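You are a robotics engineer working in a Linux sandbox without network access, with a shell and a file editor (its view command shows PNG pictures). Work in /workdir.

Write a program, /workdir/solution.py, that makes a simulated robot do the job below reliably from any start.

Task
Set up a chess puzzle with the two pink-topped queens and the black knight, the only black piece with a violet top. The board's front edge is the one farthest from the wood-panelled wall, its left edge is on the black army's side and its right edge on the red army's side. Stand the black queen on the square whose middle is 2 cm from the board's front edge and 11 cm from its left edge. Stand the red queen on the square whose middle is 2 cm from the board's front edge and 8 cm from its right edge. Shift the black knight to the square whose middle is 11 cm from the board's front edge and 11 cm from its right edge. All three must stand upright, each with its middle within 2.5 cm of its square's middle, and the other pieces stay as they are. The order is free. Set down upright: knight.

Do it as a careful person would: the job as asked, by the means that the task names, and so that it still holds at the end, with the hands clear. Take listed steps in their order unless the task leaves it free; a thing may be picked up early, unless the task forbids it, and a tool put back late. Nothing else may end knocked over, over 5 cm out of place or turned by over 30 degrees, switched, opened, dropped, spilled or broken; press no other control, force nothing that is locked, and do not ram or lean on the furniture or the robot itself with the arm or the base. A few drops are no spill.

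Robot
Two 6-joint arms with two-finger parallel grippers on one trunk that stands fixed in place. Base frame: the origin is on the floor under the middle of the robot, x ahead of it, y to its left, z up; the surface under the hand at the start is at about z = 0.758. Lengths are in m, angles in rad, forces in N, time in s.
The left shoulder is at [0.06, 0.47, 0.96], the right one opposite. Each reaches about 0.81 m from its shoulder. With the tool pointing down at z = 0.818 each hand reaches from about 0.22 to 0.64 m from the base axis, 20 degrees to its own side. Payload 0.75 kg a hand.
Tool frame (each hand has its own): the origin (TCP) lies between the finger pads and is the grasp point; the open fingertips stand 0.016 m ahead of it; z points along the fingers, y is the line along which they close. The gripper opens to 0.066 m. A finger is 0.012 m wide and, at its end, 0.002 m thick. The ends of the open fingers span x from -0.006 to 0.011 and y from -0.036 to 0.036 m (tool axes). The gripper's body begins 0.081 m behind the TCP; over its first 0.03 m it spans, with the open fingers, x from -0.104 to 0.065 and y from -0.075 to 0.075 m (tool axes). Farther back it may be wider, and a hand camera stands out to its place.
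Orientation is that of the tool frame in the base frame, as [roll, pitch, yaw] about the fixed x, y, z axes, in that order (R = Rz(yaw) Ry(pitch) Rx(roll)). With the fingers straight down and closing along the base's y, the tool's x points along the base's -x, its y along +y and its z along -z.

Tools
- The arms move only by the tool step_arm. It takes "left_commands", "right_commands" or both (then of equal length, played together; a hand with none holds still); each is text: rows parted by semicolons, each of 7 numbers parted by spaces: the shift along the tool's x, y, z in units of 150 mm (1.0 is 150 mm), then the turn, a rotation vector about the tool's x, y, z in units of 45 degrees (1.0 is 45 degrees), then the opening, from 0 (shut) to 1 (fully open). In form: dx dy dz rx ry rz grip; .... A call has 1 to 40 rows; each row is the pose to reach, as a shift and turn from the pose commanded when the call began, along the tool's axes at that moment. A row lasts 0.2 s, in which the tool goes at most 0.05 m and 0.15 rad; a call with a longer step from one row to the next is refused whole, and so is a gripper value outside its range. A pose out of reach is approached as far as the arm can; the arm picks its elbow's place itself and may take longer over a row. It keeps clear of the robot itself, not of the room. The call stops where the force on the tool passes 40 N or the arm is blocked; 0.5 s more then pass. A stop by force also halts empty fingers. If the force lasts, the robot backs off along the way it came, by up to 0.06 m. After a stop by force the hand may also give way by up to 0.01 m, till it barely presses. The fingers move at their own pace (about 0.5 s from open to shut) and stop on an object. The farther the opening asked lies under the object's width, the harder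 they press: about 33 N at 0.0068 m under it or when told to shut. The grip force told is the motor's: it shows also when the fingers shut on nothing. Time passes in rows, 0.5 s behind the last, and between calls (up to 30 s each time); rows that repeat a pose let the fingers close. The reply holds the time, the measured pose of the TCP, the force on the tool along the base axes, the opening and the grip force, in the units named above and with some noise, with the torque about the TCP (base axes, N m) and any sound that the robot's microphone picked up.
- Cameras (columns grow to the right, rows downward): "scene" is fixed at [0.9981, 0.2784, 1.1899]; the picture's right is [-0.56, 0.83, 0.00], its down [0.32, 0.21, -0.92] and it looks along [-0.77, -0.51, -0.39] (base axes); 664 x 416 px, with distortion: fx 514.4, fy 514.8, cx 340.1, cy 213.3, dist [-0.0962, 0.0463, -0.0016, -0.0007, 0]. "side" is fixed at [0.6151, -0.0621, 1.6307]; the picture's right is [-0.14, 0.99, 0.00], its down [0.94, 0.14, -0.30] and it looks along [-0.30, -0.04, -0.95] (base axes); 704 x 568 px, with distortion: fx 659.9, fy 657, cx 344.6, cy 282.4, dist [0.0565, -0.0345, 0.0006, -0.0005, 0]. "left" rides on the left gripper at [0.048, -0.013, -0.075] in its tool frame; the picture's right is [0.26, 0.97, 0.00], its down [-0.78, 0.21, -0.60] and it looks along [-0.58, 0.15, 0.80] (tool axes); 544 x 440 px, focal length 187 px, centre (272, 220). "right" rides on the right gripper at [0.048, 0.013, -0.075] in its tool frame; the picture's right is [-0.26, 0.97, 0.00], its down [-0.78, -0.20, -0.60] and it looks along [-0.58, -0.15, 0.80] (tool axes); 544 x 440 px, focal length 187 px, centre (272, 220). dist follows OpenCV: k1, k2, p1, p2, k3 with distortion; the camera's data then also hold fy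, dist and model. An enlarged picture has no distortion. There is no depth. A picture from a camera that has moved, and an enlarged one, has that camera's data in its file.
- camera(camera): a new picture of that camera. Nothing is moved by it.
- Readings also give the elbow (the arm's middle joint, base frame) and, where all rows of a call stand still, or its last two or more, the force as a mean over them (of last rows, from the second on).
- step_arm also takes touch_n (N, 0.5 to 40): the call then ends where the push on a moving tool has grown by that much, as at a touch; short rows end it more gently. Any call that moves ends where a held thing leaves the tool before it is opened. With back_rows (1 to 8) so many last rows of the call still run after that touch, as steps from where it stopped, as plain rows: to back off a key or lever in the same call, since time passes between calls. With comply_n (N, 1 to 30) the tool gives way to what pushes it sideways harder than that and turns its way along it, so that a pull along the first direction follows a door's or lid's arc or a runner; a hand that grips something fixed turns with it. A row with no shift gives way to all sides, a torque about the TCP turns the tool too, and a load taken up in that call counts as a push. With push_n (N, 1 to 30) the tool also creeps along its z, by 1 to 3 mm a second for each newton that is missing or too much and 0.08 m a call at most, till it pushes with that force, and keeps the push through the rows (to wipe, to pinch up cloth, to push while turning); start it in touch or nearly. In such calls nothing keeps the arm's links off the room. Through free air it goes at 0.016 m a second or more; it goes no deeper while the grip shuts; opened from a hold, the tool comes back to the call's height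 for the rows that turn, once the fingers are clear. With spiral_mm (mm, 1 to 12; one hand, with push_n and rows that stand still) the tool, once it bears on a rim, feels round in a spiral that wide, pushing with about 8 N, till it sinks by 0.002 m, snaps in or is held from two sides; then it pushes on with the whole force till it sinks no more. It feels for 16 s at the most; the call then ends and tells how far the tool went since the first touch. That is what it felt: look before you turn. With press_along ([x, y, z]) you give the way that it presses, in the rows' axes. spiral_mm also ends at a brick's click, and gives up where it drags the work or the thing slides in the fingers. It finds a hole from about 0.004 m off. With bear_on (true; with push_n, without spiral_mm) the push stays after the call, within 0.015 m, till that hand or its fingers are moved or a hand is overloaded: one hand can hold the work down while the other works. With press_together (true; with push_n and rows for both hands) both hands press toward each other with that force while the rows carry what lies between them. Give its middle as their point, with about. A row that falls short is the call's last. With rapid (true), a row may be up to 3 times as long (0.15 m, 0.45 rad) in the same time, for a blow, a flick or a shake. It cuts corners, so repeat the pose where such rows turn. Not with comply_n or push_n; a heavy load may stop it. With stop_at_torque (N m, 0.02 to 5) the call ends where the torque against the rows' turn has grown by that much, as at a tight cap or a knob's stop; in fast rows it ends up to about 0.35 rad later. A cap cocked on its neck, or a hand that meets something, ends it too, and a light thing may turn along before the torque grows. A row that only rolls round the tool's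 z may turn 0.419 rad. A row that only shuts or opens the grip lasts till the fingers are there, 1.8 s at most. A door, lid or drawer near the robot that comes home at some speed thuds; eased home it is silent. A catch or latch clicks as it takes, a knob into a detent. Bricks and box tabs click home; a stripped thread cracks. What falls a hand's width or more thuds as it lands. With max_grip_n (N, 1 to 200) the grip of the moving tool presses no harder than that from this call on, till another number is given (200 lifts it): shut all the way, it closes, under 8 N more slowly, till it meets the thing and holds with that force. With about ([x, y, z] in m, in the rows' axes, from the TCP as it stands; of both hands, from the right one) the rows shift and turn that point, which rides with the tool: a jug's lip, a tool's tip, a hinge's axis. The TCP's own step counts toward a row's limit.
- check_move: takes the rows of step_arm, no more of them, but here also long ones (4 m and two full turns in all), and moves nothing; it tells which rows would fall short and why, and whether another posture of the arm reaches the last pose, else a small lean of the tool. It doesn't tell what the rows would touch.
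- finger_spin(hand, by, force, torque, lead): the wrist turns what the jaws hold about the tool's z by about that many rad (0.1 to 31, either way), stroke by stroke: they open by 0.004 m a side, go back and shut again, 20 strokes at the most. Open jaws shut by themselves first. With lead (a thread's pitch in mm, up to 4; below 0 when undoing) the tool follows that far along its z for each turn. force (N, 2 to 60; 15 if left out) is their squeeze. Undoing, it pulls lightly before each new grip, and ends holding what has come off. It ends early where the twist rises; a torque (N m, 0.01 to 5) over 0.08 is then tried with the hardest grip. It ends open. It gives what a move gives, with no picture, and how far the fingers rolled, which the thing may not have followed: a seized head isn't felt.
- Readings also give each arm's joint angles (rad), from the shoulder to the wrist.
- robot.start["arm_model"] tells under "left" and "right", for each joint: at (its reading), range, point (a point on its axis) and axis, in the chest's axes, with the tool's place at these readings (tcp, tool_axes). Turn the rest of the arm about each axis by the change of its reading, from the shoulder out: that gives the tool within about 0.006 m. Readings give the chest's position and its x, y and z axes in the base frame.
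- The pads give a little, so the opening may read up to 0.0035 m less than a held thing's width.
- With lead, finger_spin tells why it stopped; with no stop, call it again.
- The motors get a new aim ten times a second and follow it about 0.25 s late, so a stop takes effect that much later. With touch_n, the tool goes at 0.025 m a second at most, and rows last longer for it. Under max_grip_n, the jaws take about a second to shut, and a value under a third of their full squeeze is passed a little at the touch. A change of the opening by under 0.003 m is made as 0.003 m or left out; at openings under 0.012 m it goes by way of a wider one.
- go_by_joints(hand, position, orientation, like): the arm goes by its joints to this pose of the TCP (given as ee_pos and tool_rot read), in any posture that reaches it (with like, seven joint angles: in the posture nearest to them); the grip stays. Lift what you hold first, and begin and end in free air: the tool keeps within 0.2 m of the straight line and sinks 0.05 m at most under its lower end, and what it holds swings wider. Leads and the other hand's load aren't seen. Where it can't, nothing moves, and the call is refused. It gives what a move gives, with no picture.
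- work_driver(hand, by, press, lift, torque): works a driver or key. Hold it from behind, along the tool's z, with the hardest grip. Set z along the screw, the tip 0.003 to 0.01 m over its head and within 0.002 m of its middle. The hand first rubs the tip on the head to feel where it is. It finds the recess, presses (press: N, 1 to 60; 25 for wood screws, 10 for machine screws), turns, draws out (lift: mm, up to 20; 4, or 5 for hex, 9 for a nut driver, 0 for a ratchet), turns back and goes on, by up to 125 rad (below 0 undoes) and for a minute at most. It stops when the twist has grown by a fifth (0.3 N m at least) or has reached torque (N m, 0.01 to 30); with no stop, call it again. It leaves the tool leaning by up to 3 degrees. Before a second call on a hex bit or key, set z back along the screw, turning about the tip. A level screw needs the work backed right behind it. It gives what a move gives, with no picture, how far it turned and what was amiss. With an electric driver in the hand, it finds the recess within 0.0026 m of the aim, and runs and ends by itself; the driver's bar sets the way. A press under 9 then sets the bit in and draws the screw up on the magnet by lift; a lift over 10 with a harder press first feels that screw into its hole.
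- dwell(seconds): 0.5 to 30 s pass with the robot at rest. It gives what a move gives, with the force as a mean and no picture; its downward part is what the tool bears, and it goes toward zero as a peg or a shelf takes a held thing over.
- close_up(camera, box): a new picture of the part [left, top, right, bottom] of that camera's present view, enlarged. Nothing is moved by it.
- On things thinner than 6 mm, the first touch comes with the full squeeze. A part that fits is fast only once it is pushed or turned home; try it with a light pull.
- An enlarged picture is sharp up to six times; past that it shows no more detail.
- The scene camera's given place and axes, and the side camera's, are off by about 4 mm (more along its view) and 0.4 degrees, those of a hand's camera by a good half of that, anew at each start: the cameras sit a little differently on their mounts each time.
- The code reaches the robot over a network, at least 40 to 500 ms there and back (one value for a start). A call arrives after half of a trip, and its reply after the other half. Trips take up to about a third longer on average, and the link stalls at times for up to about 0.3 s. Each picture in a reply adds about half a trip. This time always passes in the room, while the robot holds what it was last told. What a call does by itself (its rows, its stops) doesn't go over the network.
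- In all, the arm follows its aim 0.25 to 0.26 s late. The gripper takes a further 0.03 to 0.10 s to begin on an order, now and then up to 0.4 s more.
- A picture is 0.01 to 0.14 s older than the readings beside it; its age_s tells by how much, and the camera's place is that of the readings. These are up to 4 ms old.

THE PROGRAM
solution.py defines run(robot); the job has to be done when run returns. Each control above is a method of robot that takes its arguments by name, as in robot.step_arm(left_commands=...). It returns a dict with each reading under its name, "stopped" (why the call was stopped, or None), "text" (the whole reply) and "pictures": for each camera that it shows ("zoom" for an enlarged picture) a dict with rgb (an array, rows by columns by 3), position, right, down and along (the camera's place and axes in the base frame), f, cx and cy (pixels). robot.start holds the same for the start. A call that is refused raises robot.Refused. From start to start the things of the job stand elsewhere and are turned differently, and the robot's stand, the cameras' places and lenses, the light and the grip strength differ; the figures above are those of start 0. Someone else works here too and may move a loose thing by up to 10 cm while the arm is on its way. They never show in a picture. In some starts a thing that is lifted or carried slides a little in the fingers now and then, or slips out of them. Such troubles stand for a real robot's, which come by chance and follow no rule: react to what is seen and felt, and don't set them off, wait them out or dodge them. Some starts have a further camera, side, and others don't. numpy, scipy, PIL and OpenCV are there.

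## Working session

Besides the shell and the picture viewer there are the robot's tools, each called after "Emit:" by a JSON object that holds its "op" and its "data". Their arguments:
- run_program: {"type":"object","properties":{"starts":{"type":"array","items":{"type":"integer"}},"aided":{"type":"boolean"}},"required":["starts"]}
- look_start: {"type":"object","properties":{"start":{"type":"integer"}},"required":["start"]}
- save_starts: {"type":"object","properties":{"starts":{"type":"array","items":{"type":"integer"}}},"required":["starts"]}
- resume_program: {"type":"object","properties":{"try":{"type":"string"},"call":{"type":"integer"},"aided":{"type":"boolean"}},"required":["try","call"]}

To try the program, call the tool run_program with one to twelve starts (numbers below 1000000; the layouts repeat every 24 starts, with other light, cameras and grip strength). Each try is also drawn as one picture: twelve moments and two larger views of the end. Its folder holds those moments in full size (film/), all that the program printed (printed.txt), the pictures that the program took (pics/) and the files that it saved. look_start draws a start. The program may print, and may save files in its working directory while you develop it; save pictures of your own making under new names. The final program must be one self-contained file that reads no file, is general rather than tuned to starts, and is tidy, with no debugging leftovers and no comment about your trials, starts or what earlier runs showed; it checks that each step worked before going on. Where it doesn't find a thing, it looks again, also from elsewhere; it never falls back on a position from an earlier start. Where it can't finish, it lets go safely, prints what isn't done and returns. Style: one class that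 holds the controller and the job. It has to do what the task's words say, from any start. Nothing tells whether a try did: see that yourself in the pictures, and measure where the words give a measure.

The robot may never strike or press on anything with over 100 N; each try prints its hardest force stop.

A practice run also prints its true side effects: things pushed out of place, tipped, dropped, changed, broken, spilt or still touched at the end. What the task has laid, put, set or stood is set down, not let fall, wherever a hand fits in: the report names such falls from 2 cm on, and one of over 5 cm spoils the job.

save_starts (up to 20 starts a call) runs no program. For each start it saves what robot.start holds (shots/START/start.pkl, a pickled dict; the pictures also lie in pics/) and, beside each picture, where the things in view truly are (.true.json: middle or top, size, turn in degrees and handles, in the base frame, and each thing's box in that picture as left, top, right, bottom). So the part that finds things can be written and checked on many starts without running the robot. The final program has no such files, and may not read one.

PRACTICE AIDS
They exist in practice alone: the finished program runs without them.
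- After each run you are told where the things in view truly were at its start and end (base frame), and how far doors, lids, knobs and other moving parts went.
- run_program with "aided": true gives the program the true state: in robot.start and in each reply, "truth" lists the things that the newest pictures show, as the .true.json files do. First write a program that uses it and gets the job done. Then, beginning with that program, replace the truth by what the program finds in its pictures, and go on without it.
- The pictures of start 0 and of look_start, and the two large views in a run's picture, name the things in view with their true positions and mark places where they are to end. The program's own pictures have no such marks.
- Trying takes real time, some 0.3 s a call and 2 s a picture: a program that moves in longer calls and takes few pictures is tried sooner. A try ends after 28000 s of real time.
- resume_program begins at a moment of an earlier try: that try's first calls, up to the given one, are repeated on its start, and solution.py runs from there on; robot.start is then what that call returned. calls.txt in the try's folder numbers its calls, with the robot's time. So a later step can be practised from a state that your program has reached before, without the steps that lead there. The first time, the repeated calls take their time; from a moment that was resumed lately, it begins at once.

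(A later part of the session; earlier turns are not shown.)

View /workdir/runs/023_start209/film.png

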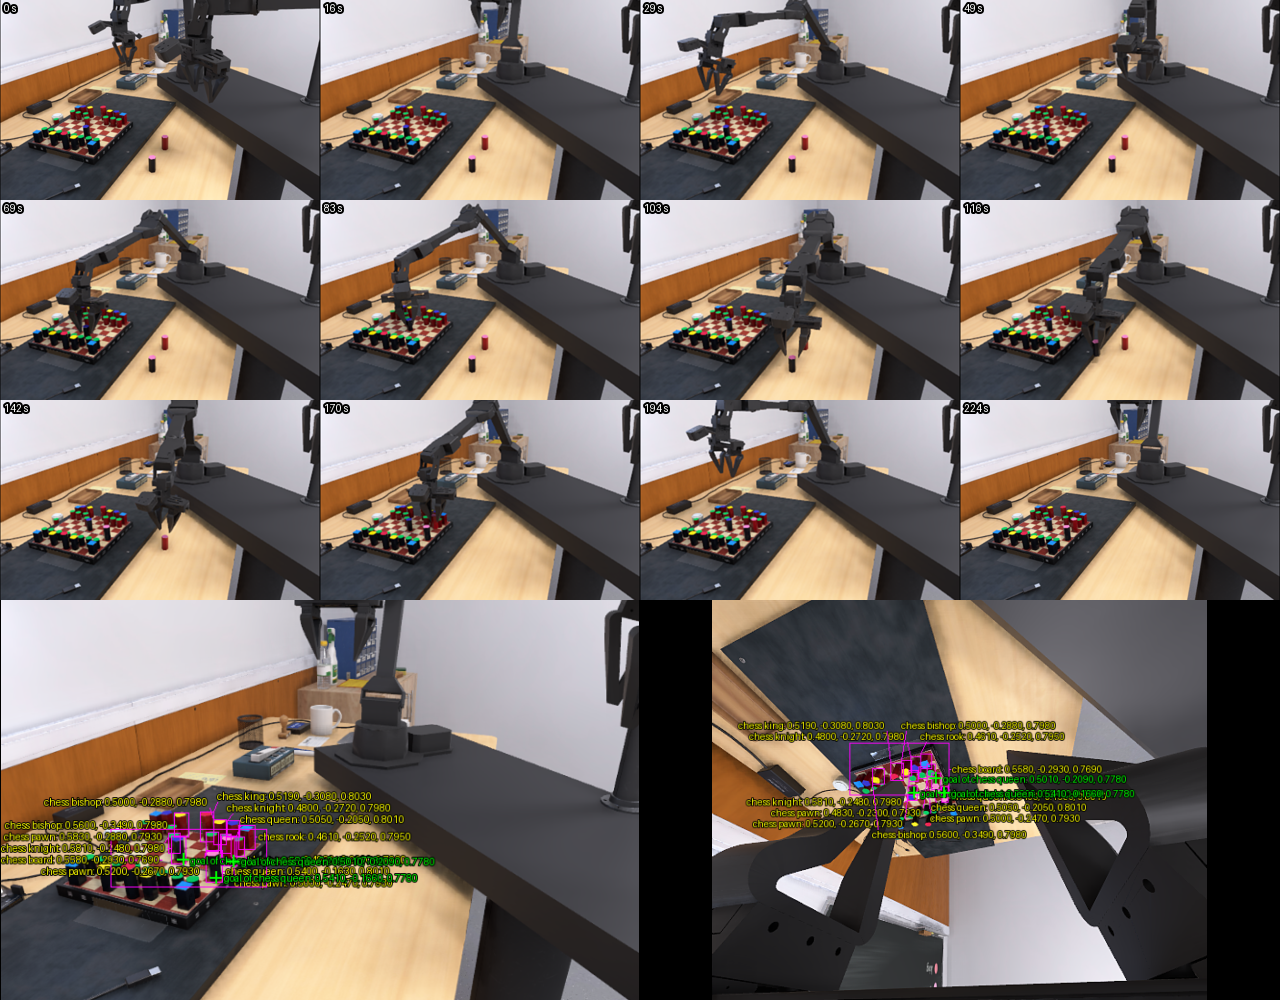

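Emit:
{"op": "run_program", "data": {"starts": [212,213,214,215,216,217,218,219,220,221,222,223]}}

```text
start 212: the program ran to its end; ended at 237 s after 144 calls; force stops 0; side effects: none; picture: runs/024_start212/film.png
truly, at the start (base frame, m): chess knight middle [0.639, -0.147, 0.798], turned -123.0 degrees; chess square e5 top [0.615, -0.213, 0.778], turned -135.0 degrees; chess queen middle [0.482, 0.033, 0.763], turned -54.0 degrees; chess square h4 top [0.577, -0.13, 0.778], turned -135.0 degrees; chess queen middle [0.423, -0.031, 0.763], turned 69.0 degrees; chess square h6 top [0.536, -0.174, 0.778], turned -135.0 degrees; chess rook middle [0.497, -0.217, 0.795], turned -136.0 degrees; chess knight middle [0.516, -0.237, 0.798], turned -105.0 degrees; chess bishop middle [0.535, -0.253, 0.798], turned -49.0 degrees; chess king middle [0.554, -0.273, 0.803], turned -93.0 degrees; chess pawn middle [0.519, -0.194, 0.793], turned -143.0 degrees; chess pawn middle [0.535, -0.212, 0.793], turned 175.0 degrees; chess rook middle [0.632, -0.069, 0.795], turned -135.0 degrees; chess pawn middle [0.616, -0.092, 0.793], turned -97.0 degrees; chess pawn middle [0.556, -0.231, 0.793], turned -80.0 degrees; chess bishop middle [0.595, -0.314, 0.798], turned -77.0 degrees
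truly, at the end (base frame, m): chess knight middle [0.615, -0.215, 0.798], turned -93.0 degrees; chess square e5 top [0.615, -0.213, 0.778], turned -135.0 degrees; chess queen middle [0.578, -0.128, 0.801], turned -84.0 degrees; chess square h4 top [0.577, -0.13, 0.778], turned -135.0 degrees; chess queen middle [0.538, -0.171, 0.801], turned 60.0 degrees; chess square h6 top [0.536, -0.174, 0.778], turned -135.0 degrees; chess rook middle [0.497, -0.217, 0.795], turned -136.0 degrees; chess knight middle [0.516, -0.237, 0.798], turned -105.0 degrees; chess pawn middle [0.519, -0.194, 0.793], turned -143.0 degrees; chess bishop middle [0.535, -0.253, 0.798], turned -49.0 degrees; chess pawn middle [0.535, -0.212, 0.793], turned 175.0 degrees; chess king middle [0.554, -0.273, 0.803], turned -93.0 degrees; chess pawn middle [0.556, -0.231, 0.793], turned -80.0 degrees
truly, parts that move: chess board half turns from 0 (shut) to 180 (open) degrees: 0 at the start, 0 to 0 on the way, 0 at the end

start 213: the program ran to its end; ended at 232 s after 145 calls; force stops 0; side effects: none; picture: runs/024_start213/film.png
truly, at the start (base frame, m): chess knight middle [0.603, -0.182, 0.798], turned -123.0 degrees; chess square e5 top [0.58, -0.249, 0.778], turned -135.0 degrees; chess queen middle [0.467, -0.012, 0.763], turned -31.0 degrees; chess square h4 top [0.541, -0.166, 0.778], turned -135.0 degrees; chess queen middle [0.414, -0.073, 0.763], turned -127.0 degrees; chess square h6 top [0.501, -0.209, 0.778], turned -135.0 degrees; chess king middle [0.519, -0.308, 0.803], turned -93.0 degrees; chess bishop middle [0.5, -0.288, 0.798], turned -49.0 degrees; chess bishop middle [0.56, -0.349, 0.798], turned -77.0 degrees; chess knight middle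 [0.48, -0.272, 0.798], turned -105.0 degrees; chess knight middle [0.582, -0.369, 0.798], turned -77.0 degrees; chess rook middle [0.461, -0.252, 0.795], turned -136.0 degrees; chess rook middle [0.599, -0.387, 0.795], turned -49.0 degrees; chess pawn middle [0.52, -0.267, 0.793], turned -80.0 degrees; chess pawn middle [0.58, -0.327, 0.793], turned -65.0 degrees; chess pawn middle [0.5, -0.247, 0.793], turned 175.0 degrees
truly, at the end (base frame, m): chess knight middle [0.582, -0.248, 0.798], turned -84.0 degrees; chess square e5 top [0.58, -0.249, 0.778], turned -135.0 degrees; chess queen middle [0.54, -0.163, 0.801], turned -29.0 degrees; chess square h4 top [0.541, -0.166, 0.778], turned -135.0 degrees; chess queen middle [0.504, -0.206, 0.801], turned -126.0 degrees; chess square h6 top [0.501, -0.209, 0.778], turned -135.0 degrees; chess rook middle [0.461, -0.252, 0.795], turned -136.0 degrees; chess knight middle [0.48, -0.272, 0.798], turned -105.0 degrees; chess pawn middle [0.483, -0.23, 0.793], turned -143.0 degrees; chess bishop middle [0.5, -0.288, 0.798], turned -49.0 degrees; chess pawn middle [0.5, -0.247, 0.793], turned 175.0 degrees; chess king middle [0.519, -0.308, 0.803], turned -93.0 degrees; chess pawn middle [0.52, -0.267, 0.793], turned -80.0 degrees; chess bishop middle [0.56, -0.349, 0.798], turned -77.0 degrees; chess board middle [0.558, -0.293, 0.769], turned -135.0 degrees; chess pawn middle [0.583, -0.288, 0.793], turned -141.0 degrees
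truly, parts that move: chess board half turns from 0 (shut) to 180 (open) degrees: 0 at the start, 0 to 0 on the way, -0 at the end

start 214: the program ran to its end; ended at 196 s after 144 calls; force stops 0; side effects: none; picture: runs/024_start214/film.png
truly, at the start (base frame, m): chess knight middle [0.639, -0.147, 0.798], turned -123.0 degrees; chess square e5 top [0.615, -0.213, 0.778], turned -135.0 degrees; chess queen middle [0.491, 0.048, 0.763], turned -43.0 degrees; chess square h4 top [0.577, -0.13, 0.778], turned -135.0 degrees; chess queen middle [0.366, -0.054, 0.763], turned 152.0 degrees; chess square h6 top [0.536, -0.174, 0.778], turned -135.0 degrees; chess rook middle [0.497, -0.217, 0.795], turned -136.0 degrees; chess knight middle [0.516, -0.237, 0.798], turned -105.0 degrees; chess bishop middle [0.535, -0.253, 0.798], turned -49.0 degrees; chess king middle [0.554, -0.273, 0.803], turned -93.0 degrees; chess pawn middle [0.519, -0.194, 0.793], turned -143.0 degrees; chess pawn middle [0.535, -0.212, 0.793], turned 175.0 degrees; chess pawn middle [0.556, -0.231, 0.793], turned -80.0 degrees; chess bishop middle [0.595, -0.314, 0.798], turned -77.0 degrees; chess knight middle [0.618, -0.334, 0.798], turned -77.0 degrees; chess board middle [0.593, -0.257, 0.769], turned -135.0 degrees
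truly, at the end (base frame, m): chess knight middle [0.618, -0.213, 0.798], turned -90.0 degrees; chess square e5 top [0.615, -0.213, 0.778], turned -135.0 degrees; chess queen middle [0.578, -0.129, 0.801], turned -84.0 degrees; chess square h4 top [0.577, -0.13, 0.778], turned -135.0 degrees; chess queen middle [0.54, -0.171, 0.801], turned 174.0 degrees; chess square h6 top [0.536, -0.174, 0.778], turned -135.0 degrees; chess rook middle [0.497, -0.217, 0.795], turned -136.0 degrees; chess knight middle [0.516, -0.237, 0.798], turned -105.0 degrees; chess bishop middle [0.535, -0.253, 0.798], turned -49.0 degrees; chess pawn middle [0.519, -0.194, 0.793], turned -143.0 degrees; chess king middle [0.554, -0.273, 0.803], turned -93.0 degrees; chess pawn middle [0.535, -0.212, 0.793], turned 175.0 degrees; chess pawn middle [0.556, -0.231, 0.793], turned -80.0 degrees; chess bishop middle [0.595, -0.314, 0.798], turned -77.0 degrees
truly, parts that move: chess board half turns from 0 (shut) to 180 (open) degrees: 0 at the start, 0 to 0 on the way, -0 at the end

start 215: the program ran to its end; ended at 223 s after 141 calls; force stops 0; side effects: none; picture: runs/024_start215/film.png
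truly, at the start (base frame, m): chess knight middle [0.639, -0.147, 0.798], turned -123.0 degrees; chess square e5 top [0.615, -0.213, 0.778], turned -135.0 degrees; chess queen middle [0.498, 0.048, 0.763], turned -129.0 degrees; chess square h4 top [0.577, -0.13, 0.778], turned -135.0 degrees; chess queen middle [0.393, -0.082, 0.763], turned 66.0 degrees; chess square h6 top [0.536, -0.174, 0.778], turned -135.0 degrees; chess king middle [0.554, -0.273, 0.803], turned -93.0 degrees; chess bishop middle [0.535, -0.253, 0.798], turned -49.0 degrees; chess knight middle [0.516, -0.237, 0.798], turned -105.0 degrees; chess rook middle [0.497, -0.217, 0.795], turned -136.0 degrees; chess bishop middle [0.595, -0.314, 0.798], turned -77.0 degrees; chess knight middle [0.618, -0.334, 0.798], turned -77.0 degrees; chess pawn middle [0.556, -0.231, 0.793], turned -80.0 degrees; chess pawn middle [0.535, -0.212, 0.793], turned 175.0 degrees; chess pawn middle [0.519, -0.194, 0.793], turned -143.0 degrees; chess rook middle [0.635, -0.352, 0.795], turned -49.0 degrees
truly, at the end (base frame, m): chess knight middle [0.617, -0.213, 0.798], turned -86.0 degrees; chess square e5 top [0.615, -0.213, 0.778], turned -135.0 degrees; chess queen middle [0.577, -0.13, 0.801], turned -151.0 degrees; chess square h4 top [0.577, -0.13, 0.778], turned -135.0 degrees; chess queen middle [0.536, -0.172, 0.801], turned 54.0 degrees; chess square h6 top [0.536, -0.174, 0.778], turned -135.0 degrees; chess rook middle [0.497, -0.217, 0.795], turned -136.0 degrees; chess knight middle [0.516, -0.237, 0.798], turned -105.0 degrees; chess pawn middle [0.519, -0.194, 0.793], turned -143.0 degrees; chess bishop middle [0.535, -0.253, 0.798], turned -49.0 degrees; chess pawn middle [0.535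, -0.212, 0.793], turned 175.0 degrees; chess king middle [0.554, -0.273, 0.803], turned -93.0 degrees; chess pawn middle [0.556, -0.231, 0.793], turned -80.0 degrees
truly, parts that move: chess board half turns from 0 (shut) to 180 (open) degrees: 0 at the start, 0 to 0 on the way, -0 at the end

start 216: the program ran to its end; ended at 212 s after 149 calls; force stops 0; side effects: none; picture: runs/024_start216/film.png
truly, at the start (base frame, m): chess knight middle [0.639, -0.147, 0.798], turned -123.0 degrees; chess square e5 top [0.615, -0.213, 0.778], turned -135.0 degrees; chess queen middle [0.494, 0.024, 0.763], turned -170.0 degrees; chess square h4 top [0.577, -0.13, 0.778], turned -135.0 degrees; chess queen middle [0.407, -0.047, 0.763], turned 144.0 degrees; chess square h6 top [0.536, -0.174, 0.778], turned -135.0 degrees; chess king middle [0.554, -0.273, 0.803], turned -93.0 degrees; chess bishop middle [0.535, -0.253, 0.798], turned -49.0 degrees; chess knight middle [0.516, -0.237, 0.798], turned -105.0 degrees; chess rook middle [0.497, -0.217, 0.795], turned -136.0 degrees; chess bishop middle [0.595, -0.314, 0.798], turned -77.0 degrees; chess pawn middle [0.556, -0.231, 0.793], turned -80.0 degrees; chess pawn middle [0.535, -0.212, 0.793], turned 175.0 degrees; chess pawn middle [0.519, -0.194, 0.793], turned -143.0 degrees; chess knight middle [0.618, -0.334, 0.798], turned -77.0 degrees; chess pawn middle [0.616, -0.291, 0.793], turned -65.0 degrees
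truly, at the end (base frame, m): chess knight middle [0.613, -0.213, 0.798], turned 150.0 degrees; chess square e5 top [0.615, -0.213, 0.778], turned -135.0 degrees; chess queen middle [0.577, -0.129, 0.801], turned 156.0 degrees; chess square h4 top [0.577, -0.13, 0.778], turned -135.0 degrees; chess queen middle [0.539, -0.171, 0.801], turned 174.0 degrees; chess square h6 top [0.536, -0.174, 0.778], turned -135.0 degrees; chess rook middle [0.497, -0.217, 0.795], turned -136.0 degrees; chess knight middle [0.516, -0.237, 0.798], turned -105.0 degrees; chess bishop middle [0.535, -0.253, 0.798], turned -49.0 degrees; chess pawn middle [0.519, -0.194, 0.793], turned -143.0 degrees; chess king middle [0.554, -0.273, 0.803], turned -93.0 degrees; chess pawn middle [0.535, -0.212, 0.793], turned 175.0 degrees; chess pawn middle [0.556, -0.231, 0.793], turned -80.0 degrees; chess bishop middle [0.595, -0.314, 0.798], turned -77.0 degrees
truly, parts that move: chess board half turns from 0 (shut) to 180 (open) degrees: 0 at the start, 0 to 0 on the way, 0 at the end

start 217: the program ran to its end; ended at 197 s after 143 calls; force stops 0; side effects: none; picture: runs/024_start217/film.png
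truly, at the start (base frame, m): chess knight middle [0.603, -0.182, 0.798], turned -123.0 degrees; chess square e5 top [0.58, -0.249, 0.778], turned -135.0 degrees; chess queen middle [0.486, 0.008, 0.763], turned -58.0 degrees; chess square h4 top [0.541, -0.165, 0.778], turned -135.0 degrees; chess queen middle [0.386, -0.068, 0.763], turned -52.0 degrees; chess square h6 top [0.501, -0.209, 0.778], turned -135.0 degrees; chess rook middle [0.461, -0.252, 0.795], turned -136.0 degrees; chess knight middle [0.48, -0.272, 0.798], turned -105.0 degrees; chess pawn middle [0.483, -0.229, 0.793], turned -143.0 degrees; chess bishop middle [0.5, -0.288, 0.798], turned -49.0 degrees; chess pawn middle [0.5, -0.247, 0.793], turned 175.0 degrees; chess king middle [0.519, -0.308, 0.803], turned -93.0 degrees; chess pawn middle [0.52, -0.266, 0.793], turned -80.0 degrees; chess bishop middle [0.56, -0.349, 0.798], turned -77.0 degrees; chess rook middle [0.597, -0.104, 0.795], turned -135.0 degrees; chess board middle [0.558, -0.292, 0.769], turned -135.0 degrees
truly, at the end (base frame, m): chess knight middle [0.582, -0.249, 0.798], turned -85.0 degrees; chess square e5 top [0.58, -0.249, 0.778], turned -135.0 degrees; chess queen middle [0.541, -0.164, 0.801], turned -83.0 degrees; chess square h4 top [0.541, -0.165, 0.778], turned -135.0 degrees; chess queen middle [0.504, -0.206, 0.801], turned -65.0 degrees; chess square h6 top [0.501, -0.209, 0.778], turned -135.0 degrees; chess rook middle [0.461, -0.252, 0.795], turned -136.0 degrees; chess knight middle [0.48, -0.272, 0.798], turned -105.0 degrees; chess pawn middle [0.483, -0.229, 0.793], turned -143.0 degrees; chess bishop middle [0.5, -0.288, 0.798], turned -49.0 degrees; chess pawn middle [0.5, -0.247, 0.793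], turned 175.0 degrees; chess king middle [0.519, -0.308, 0.803], turned -93.0 degrees; chess pawn middle [0.52, -0.266, 0.793], turned -80.0 degrees; chess bishop middle [0.56, -0.349, 0.798], turned -77.0 degrees; chess board middle [0.558, -0.292, 0.769], turned -135.0 degrees; chess pawn middle [0.583, -0.288, 0.793], turned -141.0 degrees
truly, parts that move: chess board half turns from 0 (shut) to 180 (open) degrees: 0 at the start, 0 to 0 on the way, -0 at the end

start 218: the program ran to its end; ended at 217 s after 138 calls; force stops 0; side effects: none; picture: runs/024_start218/film.png
truly, at the start (base frame, m): chess knight middle [0.603, -0.182, 0.798], turned -123.0 degrees; chess square e5 top [0.58, -0.249, 0.778], turned -135.0 degrees; chess queen middle [0.476, -0.037, 0.763], turned -54.0 degrees; chess square h4 top [0.541, -0.166, 0.778], turned -135.0 degrees; chess queen middle [0.38, -0.11, 0.763], turned 141.0 degrees; chess square h6 top [0.501, -0.209, 0.778], turned -135.0 degrees; chess king middle [0.519, -0.308, 0.803], turned -93.0 degrees; chess bishop middle [0.5, -0.288, 0.798], turned -49.0 degrees; chess knight middle [0.48, -0.272, 0.798], turned -105.0 degrees; chess rook middle [0.461, -0.252, 0.795], turned -136.0 degrees; chess pawn middle [0.52, -0.267, 0.793], turned -80.0 degrees; chess pawn middle [0.5, -0.247, 0.793], turned 175.0 degrees; chess bishop middle [0.56, -0.349, 0.798], turned -77.0 degrees; chess pawn middle [0.483, -0.23, 0.793], turned -143.0 degrees; chess pawn middle [0.58, -0.327, 0.793], turned -65.0 degrees; chess knight middle [0.582, -0.369, 0.798], turned -77.0 degrees
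truly, at the end (base frame, m): chess knight middle [0.584, -0.25, 0.798], turned -85.0 degrees; chess square e5 top [0.58, -0.249, 0.778], turned -135.0 degrees; chess queen middle [0.542, -0.163, 0.801], turned -84.0 degrees; chess square h4 top [0.541, -0.166, 0.778], turned -135.0 degrees; chess queen middle [0.503, -0.207, 0.801], turned 174.0 degrees; chess square h6 top [0.501, -0.209, 0.778], turned -135.0 degrees; chess rook middle [0.461, -0.252, 0.795], turned -136.0 degrees; chess knight middle [0.48, -0.272, 0.798], turned -105.0 degrees; chess pawn middle [0.483, -0.23, 0.793], turned -143.0 degrees; chess bishop middle [0.5, -0.288, 0.798], turned -49.0 degrees; chess pawn middle [0.5, -0.247, 0.793], turned 175.0 degrees; chess king middle [0.519, -0.308, 0.803], turned -93.0 degrees; chess pawn middle [0.52, -0.267, 0.793], turned -80.0 degrees; chess bishop middle [0.56, -0.349, 0.798], turned -77.0 degrees; chess board middle [0.558, -0.293, 0.769], turned -135.0 degrees; chess pawn middle [0.583, -0.288, 0.793], turned -141.0 degrees
truly, parts that move: chess board half turns from 0 (shut) to 180 (open) degrees: 0 at the start, 0 to 0 on the way, -0 at the end

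start 219: the program ran to its end; ended at 195 s after 146 calls; force stops 0; side effects: none; picture: runs/024_start219/film.png
truly, at the start (base frame, m): chess knight middle [0.603, -0.182, 0.798], turned -123.0 degrees; chess square e5 top [0.58, -0.249, 0.778], turned -135.0 degrees; chess queen middle [0.45, 0.015, 0.763], turned -177.0 degrees; chess square h4 top [0.541, -0.166, 0.778], turned -135.0 degrees; chess queen middle [0.393, -0.064, 0.763], turned 151.0 degrees; chess square h6 top [0.501, -0.209, 0.778], turned -135.0 degrees; chess knight middle [0.48, -0.272, 0.798], turned -105.0 degrees; chess rook middle [0.461, -0.252, 0.795], turned -136.0 degrees; chess bishop middle [0.5, -0.288, 0.798], turned -49.0 degrees; chess king middle [0.519, -0.308, 0.803], turned -93.0 degrees; chess pawn middle [0.483, -0.23, 0.793], turned -143.0 degrees; chess pawn middle [0.5, -0.247, 0.793], turned 175.0 degrees; chess pawn middle [0.52, -0.267, 0.793], turned -80.0 degrees; chess bishop middle [0.56, -0.349, 0.798], turned -77.0 degrees; chess pawn middle [0.58, -0.327, 0.793], turned -65.0 degrees; chess pawn middle [0.583, -0.288, 0.793], turned -141.0 degrees
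truly, at the end (base frame, m): chess knight middle [0.583, -0.249, 0.798], turned -86.0 degrees; chess square e5 top [0.58, -0.249, 0.778], turned -135.0 degrees; chess queen middle [0.54, -0.164, 0.801], turned 151.0 degrees; chess square h4 top [0.541, -0.166, 0.778], turned -135.0 degrees; chess queen middle [0.504, -0.206, 0.801], turned 180.0 degrees; chess square h6 top [0.501, -0.209, 0.778], turned -135.0 degrees; chess rook middle [0.461, -0.252, 0.795], turned -136.0 degrees; chess knight middle [0.48, -0.272, 0.798], turned -105.0 degrees; chess pawn middle [0.483, -0.23, 0.793], turned -143.0 degrees; chess bishop middle [0.5, -0.288, 0.798], turned -49.0 degrees; chess pawn middle [0.5, -0.247, 0.793], turned 175.0 degrees; chess king middle [0.519, -0.308, 0.803], turned -93.0 degrees; chess pawn middle [0.52, -0.267, 0.793], turned -80.0 degrees; chess bishop middle [0.56, -0.349, 0.798], turned -77.0 degrees; chess board middle [0.558, -0.293, 0.769], turned -135.0 degrees; chess pawn middle [0.583, -0.288, 0.793], turned -141.0 degrees
truly, parts that move: chess board half turns from 0 (shut) to 180 (open) degrees: 0 at the start, 0 to 0 on the way, -0 at the end

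start 220: the program ran to its end; ended at 195 s after 143 calls; force stops 0; side effects: none; picture: runs/024_start220/film.png
truly, at the start (base frame, m): chess knight middle [0.639, -0.147, 0.798], turned -123.0 degrees; chess square e5 top [0.615, -0.213, 0.778], turned -135.0 degrees; chess queen middle [0.488, 0.043, 0.763], turned -160.0 degrees; chess square h4 top [0.577, -0.13, 0.778], turned -135.0 degrees; chess queen middle [0.365, -0.056, 0.763], turned -173.0 degrees; chess square h6 top [0.536, -0.174, 0.778], turned -135.0 degrees; chess rook middle [0.497, -0.217, 0.795], turned -136.0 degrees; chess knight middle [0.516, -0.237, 0.798], turned -105.0 degrees; chess pawn middle [0.519, -0.194, 0.793], turned -143.0 degrees; chess bishop middle [0.535, -0.253, 0.798], turned -49.0 degrees; chess pawn middle [0.535, -0.212, 0.793], turned 175.0 degrees; chess king middle [0.554, -0.273, 0.803], turned -93.0 degrees; chess pawn middle [0.556, -0.231, 0.793], turned -80.0 degrees; chess bishop middle [0.595, -0.314, 0.798], turned -77.0 degrees; chess board middle [0.593, -0.257, 0.769], turned -135.0 degrees; chess pawn middle [0.618, -0.253, 0.793], turned -141.0 degrees
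truly, at the end (base frame, m): chess knight middle [0.618, -0.213, 0.798], turned -89.0 degrees; chess square e5 top [0.615, -0.213, 0.778], turned -135.0 degrees; chess queen middle [0.577, -0.129, 0.801], turned 157.0 degrees; chess square h4 top [0.577, -0.13, 0.778], turned -135.0 degrees; chess queen middle [0.54, -0.171, 0.801], turned 174.0 degrees; chess square h6 top [0.536, -0.174, 0.778], turned -135.0 degrees; chess rook middle [0.497, -0.217, 0.795], turned -136.0 degrees; chess knight middle [0.516, -0.237, 0.798], turned -105.0 degrees; chess pawn middle [0.519, -0.194, 0.793], turned -143.0 degrees; chess bishop middle [0.535, -0.253, 0.798], turned -49.0 degrees; chess pawn middle [0.535, -0.212, 0.793], turned 175.0 degrees; chess king middle [0.554, -0.273, 0.803], turned -93.0 degrees; chess pawn middle [0.556, -0.231, 0.793], turned -80.0 degrees
truly, parts that move: chess board half turns from 0 (shut) to 180 (open) degrees: 0 at the start, 0 to 0 on the way, -0 at the end

start 221: the program ran to its end; ended at 223 s after 149 calls; force stops 0; side effects: none; picture: runs/024_start221/film.png
truly, at the start (base frame, m): chess knight middle [0.671, -0.131, 0.798], turned 29.0 degrees; chess square e5 top [0.651, -0.178, 0.778], turned -135.0 degrees; chess queen middle [0.54, 0.059, 0.763], turned 178.0 degrees; chess square h4 top [0.612, -0.095, 0.778], turned -135.0 degrees; chess queen middle [0.43, -0.037, 0.763], turned 65.0 degrees; chess square h6 top [0.571, -0.138, 0.778], turned -135.0 degrees; chess rook middle [0.532, -0.181, 0.795], turned -136.0 degrees; chess knight middle [0.551, -0.202, 0.798], turned -105.0 degrees; chess pawn middle [0.554, -0.159, 0.793], turned -143.0 degrees; chess bishop middle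 [0.571, -0.217, 0.798], turned -49.0 degrees; chess pawn middle [0.57, -0.176, 0.793], turned 175.0 degrees; chess king middle [0.589, -0.237, 0.803], turned -93.0 degrees; chess pawn middle [0.591, -0.196, 0.793], turned -80.0 degrees; chess bishop middle [0.63, -0.279, 0.798], turned -77.0 degrees; chess board middle [0.628, -0.222, 0.769], turned -135.0 degrees; chess pawn middle [0.653, -0.218, 0.793], turned -141.0 degrees
truly, at the end (base frame, m): chess knight middle [0.652, -0.176, 0.798], turned -19.0 degrees; chess square e5 top [0.651, -0.178, 0.778], turned -135.0 degrees; chess queen middle [0.611, -0.095, 0.801], turned 151.0 degrees; chess square h4 top [0.612, -0.095, 0.778], turned -135.0 degrees; chess queen middle [0.572, -0.137, 0.801], turned 60.0 degrees; chess square h6 top [0.571, -0.138, 0.778], turned -135.0 degrees; chess rook middle [0.532, -0.181, 0.795], turned -136.0 degrees; chess knight middle [0.551, -0.202, 0.798], turned -105.0 degrees; chess bishop middle [0.571, -0.217, 0.798], turned -49.0 degrees; chess pawn middle [0.554, -0.159, 0.793], turned -143.0 degrees; chess king middle [0.589, -0.237, 0.803], turned -93.0 degrees; chess pawn middle [0.57, -0.176, 0.793], turned 175.0 degrees
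truly, parts that move: chess board half turns from 0 (shut) to 180 (open) degrees: 0 at the start, 0 to 0 on the way, -0 at the end

start 222: the program ran to its end; ended at 200 s after 149 calls; force stops 0; side effects: none; picture: runs/024_start222/film.png
truly, at the start (base frame, m): chess knight middle [0.595, -0.199, 0.798], turned 106.0 degrees; chess square e5 top [0.58, -0.249, 0.778], turned -135.0 degrees; chess queen middle [0.452, 0.004, 0.763], turned -38.0 degrees; chess square h4 top [0.541, -0.166, 0.778], turned -135.0 degrees; chess queen middle [0.386, -0.062, 0.763], turned -121.0 degrees; chess square h6 top [0.501, -0.209, 0.778], turned -135.0 degrees; chess rook middle [0.461, -0.252, 0.795], turned -136.0 degrees; chess knight middle [0.48, -0.272, 0.798], turned -105.0 degrees; chess pawn middle [0.483, -0.23, 0.793], turned -143.0 degrees; chess bishop middle [0.5, -0.288, 0.798], turned -49.0 degrees; chess pawn middle [0.5, -0.247, 0.793], turned 175.0 degrees; chess king middle [0.519, -0.308, 0.803], turned -93.0 degrees; chess pawn middle [0.52, -0.267, 0.793], turned -80.0 degrees; chess bishop middle [0.56, -0.349, 0.798], turned -77.0 degrees; chess board middle [0.558, -0.293, 0.769], turned -135.0 degrees; chess pawn middle [0.583, -0.288, 0.793], turned -141.0 degrees
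truly, at the end (base frame, m): chess knight middle [0.581, -0.247, 0.798], turned 150.0 degrees; chess square e5 top [0.58, -0.249, 0.778], turned -135.0 degrees; chess queen middle [0.541, -0.165, 0.801], turned -30.0 degrees; chess square h4 top [0.541, -0.166, 0.778], turned -135.0 degrees; chess queen middle [0.503, -0.207, 0.801], turned -126.0 degrees; chess square h6 top [0.501, -0.209, 0.778], turned -135.0 degrees; chess rook middle [0.461, -0.252, 0.795], turned -136.0 degrees; chess knight middle [0.48, -0.272, 0.798], turned -105.0 degrees; chess pawn middle [0.483, -0.23, 0.793], turned -143.0 degrees; chess bishop middle [0.5, -0.288, 0.798], turned -49.0 degrees; chess pawn middle [0.5, -0.247, 0.793], turned 175.0 degrees; chess king middle [0.519, -0.308, 0.803], turned -93.0 degrees; chess pawn middle [0.52, -0.267, 0.793], turned -80.0 degrees; chess bishop middle [0.56, -0.349, 0.798], turned -77.0 degrees; chess board middle [0.558, -0.293, 0.769], turned -135.0 degrees; chess pawn middle [0.583, -0.288, 0.793], turned -141.0 degrees
truly, parts that move: chess board half turns from 0 (shut) to 180 (open) degrees: 0 at the start, 0 to 0 on the way, -0 at the end

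start 223: the program ran to its end; ended at 210 s after 144 calls; force stops 0; side effects: none; picture: runs/024_start223/film.png
truly, at the start (base frame, m): chess knight middle [0.639, -0.147, 0.798], turned -123.0 degrees; chess square e5 top [0.615, -0.213, 0.778], turned -135.0 degrees; chess queen middle [0.483, 0.028, 0.763], turned -178.0 degrees; chess square h4 top [0.577, -0.13, 0.778], turned -135.0 degrees; chess queen middle [0.424, -0.03, 0.763], turned -42.0 degrees; chess square h6 top [0.536, -0.174, 0.778], turned -135.0 degrees; chess rook middle [0.497, -0.217, 0.795], turned -136.0 degrees; chess knight middle [0.516, -0.237, 0.798], turned -105.0 degrees; chess bishop middle [0.535, -0.253, 0.798], turned -49.0 degrees; chess pawn middle [0.519, -0.194, 0.793], turned -143.0 degrees; chess pawn middle [0.535, -0.212, 0.793], turned 175.0 degrees; chess king middle [0.554, -0.273, 0.803], turned -93.0 degrees; chess pawn middle [0.556, -0.231, 0.793], turned -80.0 degrees; chess bishop middle [0.595, -0.314, 0.798], turned -77.0 degrees; chess board middle [0.593, -0.257, 0.769], turned -135.0 degrees; chess pawn middle [0.618, -0.253, 0.793], turned -141.0 degrees
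truly, at the end (base frame, m): chess knight middle [0.618, -0.213, 0.798], turned -91.0 degrees; chess square e5 top [0.615, -0.213, 0.778], turned -135.0 degrees; chess queen middle [0.575, -0.129, 0.801], turned 156.0 degrees; chess square h4 top [0.577, -0.13, 0.778], turned -135.0 degrees; chess queen middle [0.54, -0.171, 0.801], turned -60.0 degrees; chess square h6 top [0.536, -0.174, 0.778], turned -135.0 degrees; chess rook middle [0.497, -0.217, 0.795], turned -136.0 degrees; chess knight middle [0.516, -0.237, 0.798], turned -105.0 degrees; chess pawn middle [0.519, -0.194, 0.793], turned -143.0 degrees; chess bishop middle [0.535, -0.253, 0.798], turned -49.0 degrees; chess pawn middle [0.535, -0.212, 0.793], turned 175.0 degrees; chess king middle [0.554, -0.273, 0.803], turned -93.0 degrees; chess pawn middle [0.556, -0.231, 0.793], turned -80.0 degrees
truly, parts that move: chess board half turns from 0 (shut) to 180 (open) degrees: 0 at the start, 0 to 0 on the way, -0 at the end
```

```bash
cd /workdir && md5sum solution.py runs/023_start200/solution.py runs/024_start223/solution.py; cat runs/02[34]_start*/printed.txt | wc -c; for r in runs/01[78]_* runs/021_*; do echo $r lying=$(grep -c "find_fallen  mid" $r/log.txt) notdone=$(grep -c "Not done" $r/printed.txt); done
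```

```text
22c50b920cfc371b93b01aeb934b24c6  solution.py
22c50b920cfc371b93b01aeb934b24c6  runs/023_start200/solution.py
22c50b920cfc371b93b01aeb934b24c6  runs/024_start223/solution.py
0
runs/017_start10 lying=2 notdone=0
runs/017_start11 lying=2 notdone=0
runs/017_start12 lying=0 notdone=1
runs/017_start13 lying=1 notdone=0
runs/018_start12 lying=6 notdone=1
runs/018_start14 lying=1 notdone=0
runs/018_start15 lying=4 notdone=0
runs/018_start16 lying=2 notdone=0
runs/021_start2 lying=0 notdone=0
runs/021_start4 lying=0 notdone=0
runs/021_start6 lying=0 notdone=0
runs/021_start7 lying=3 notdone=0
```

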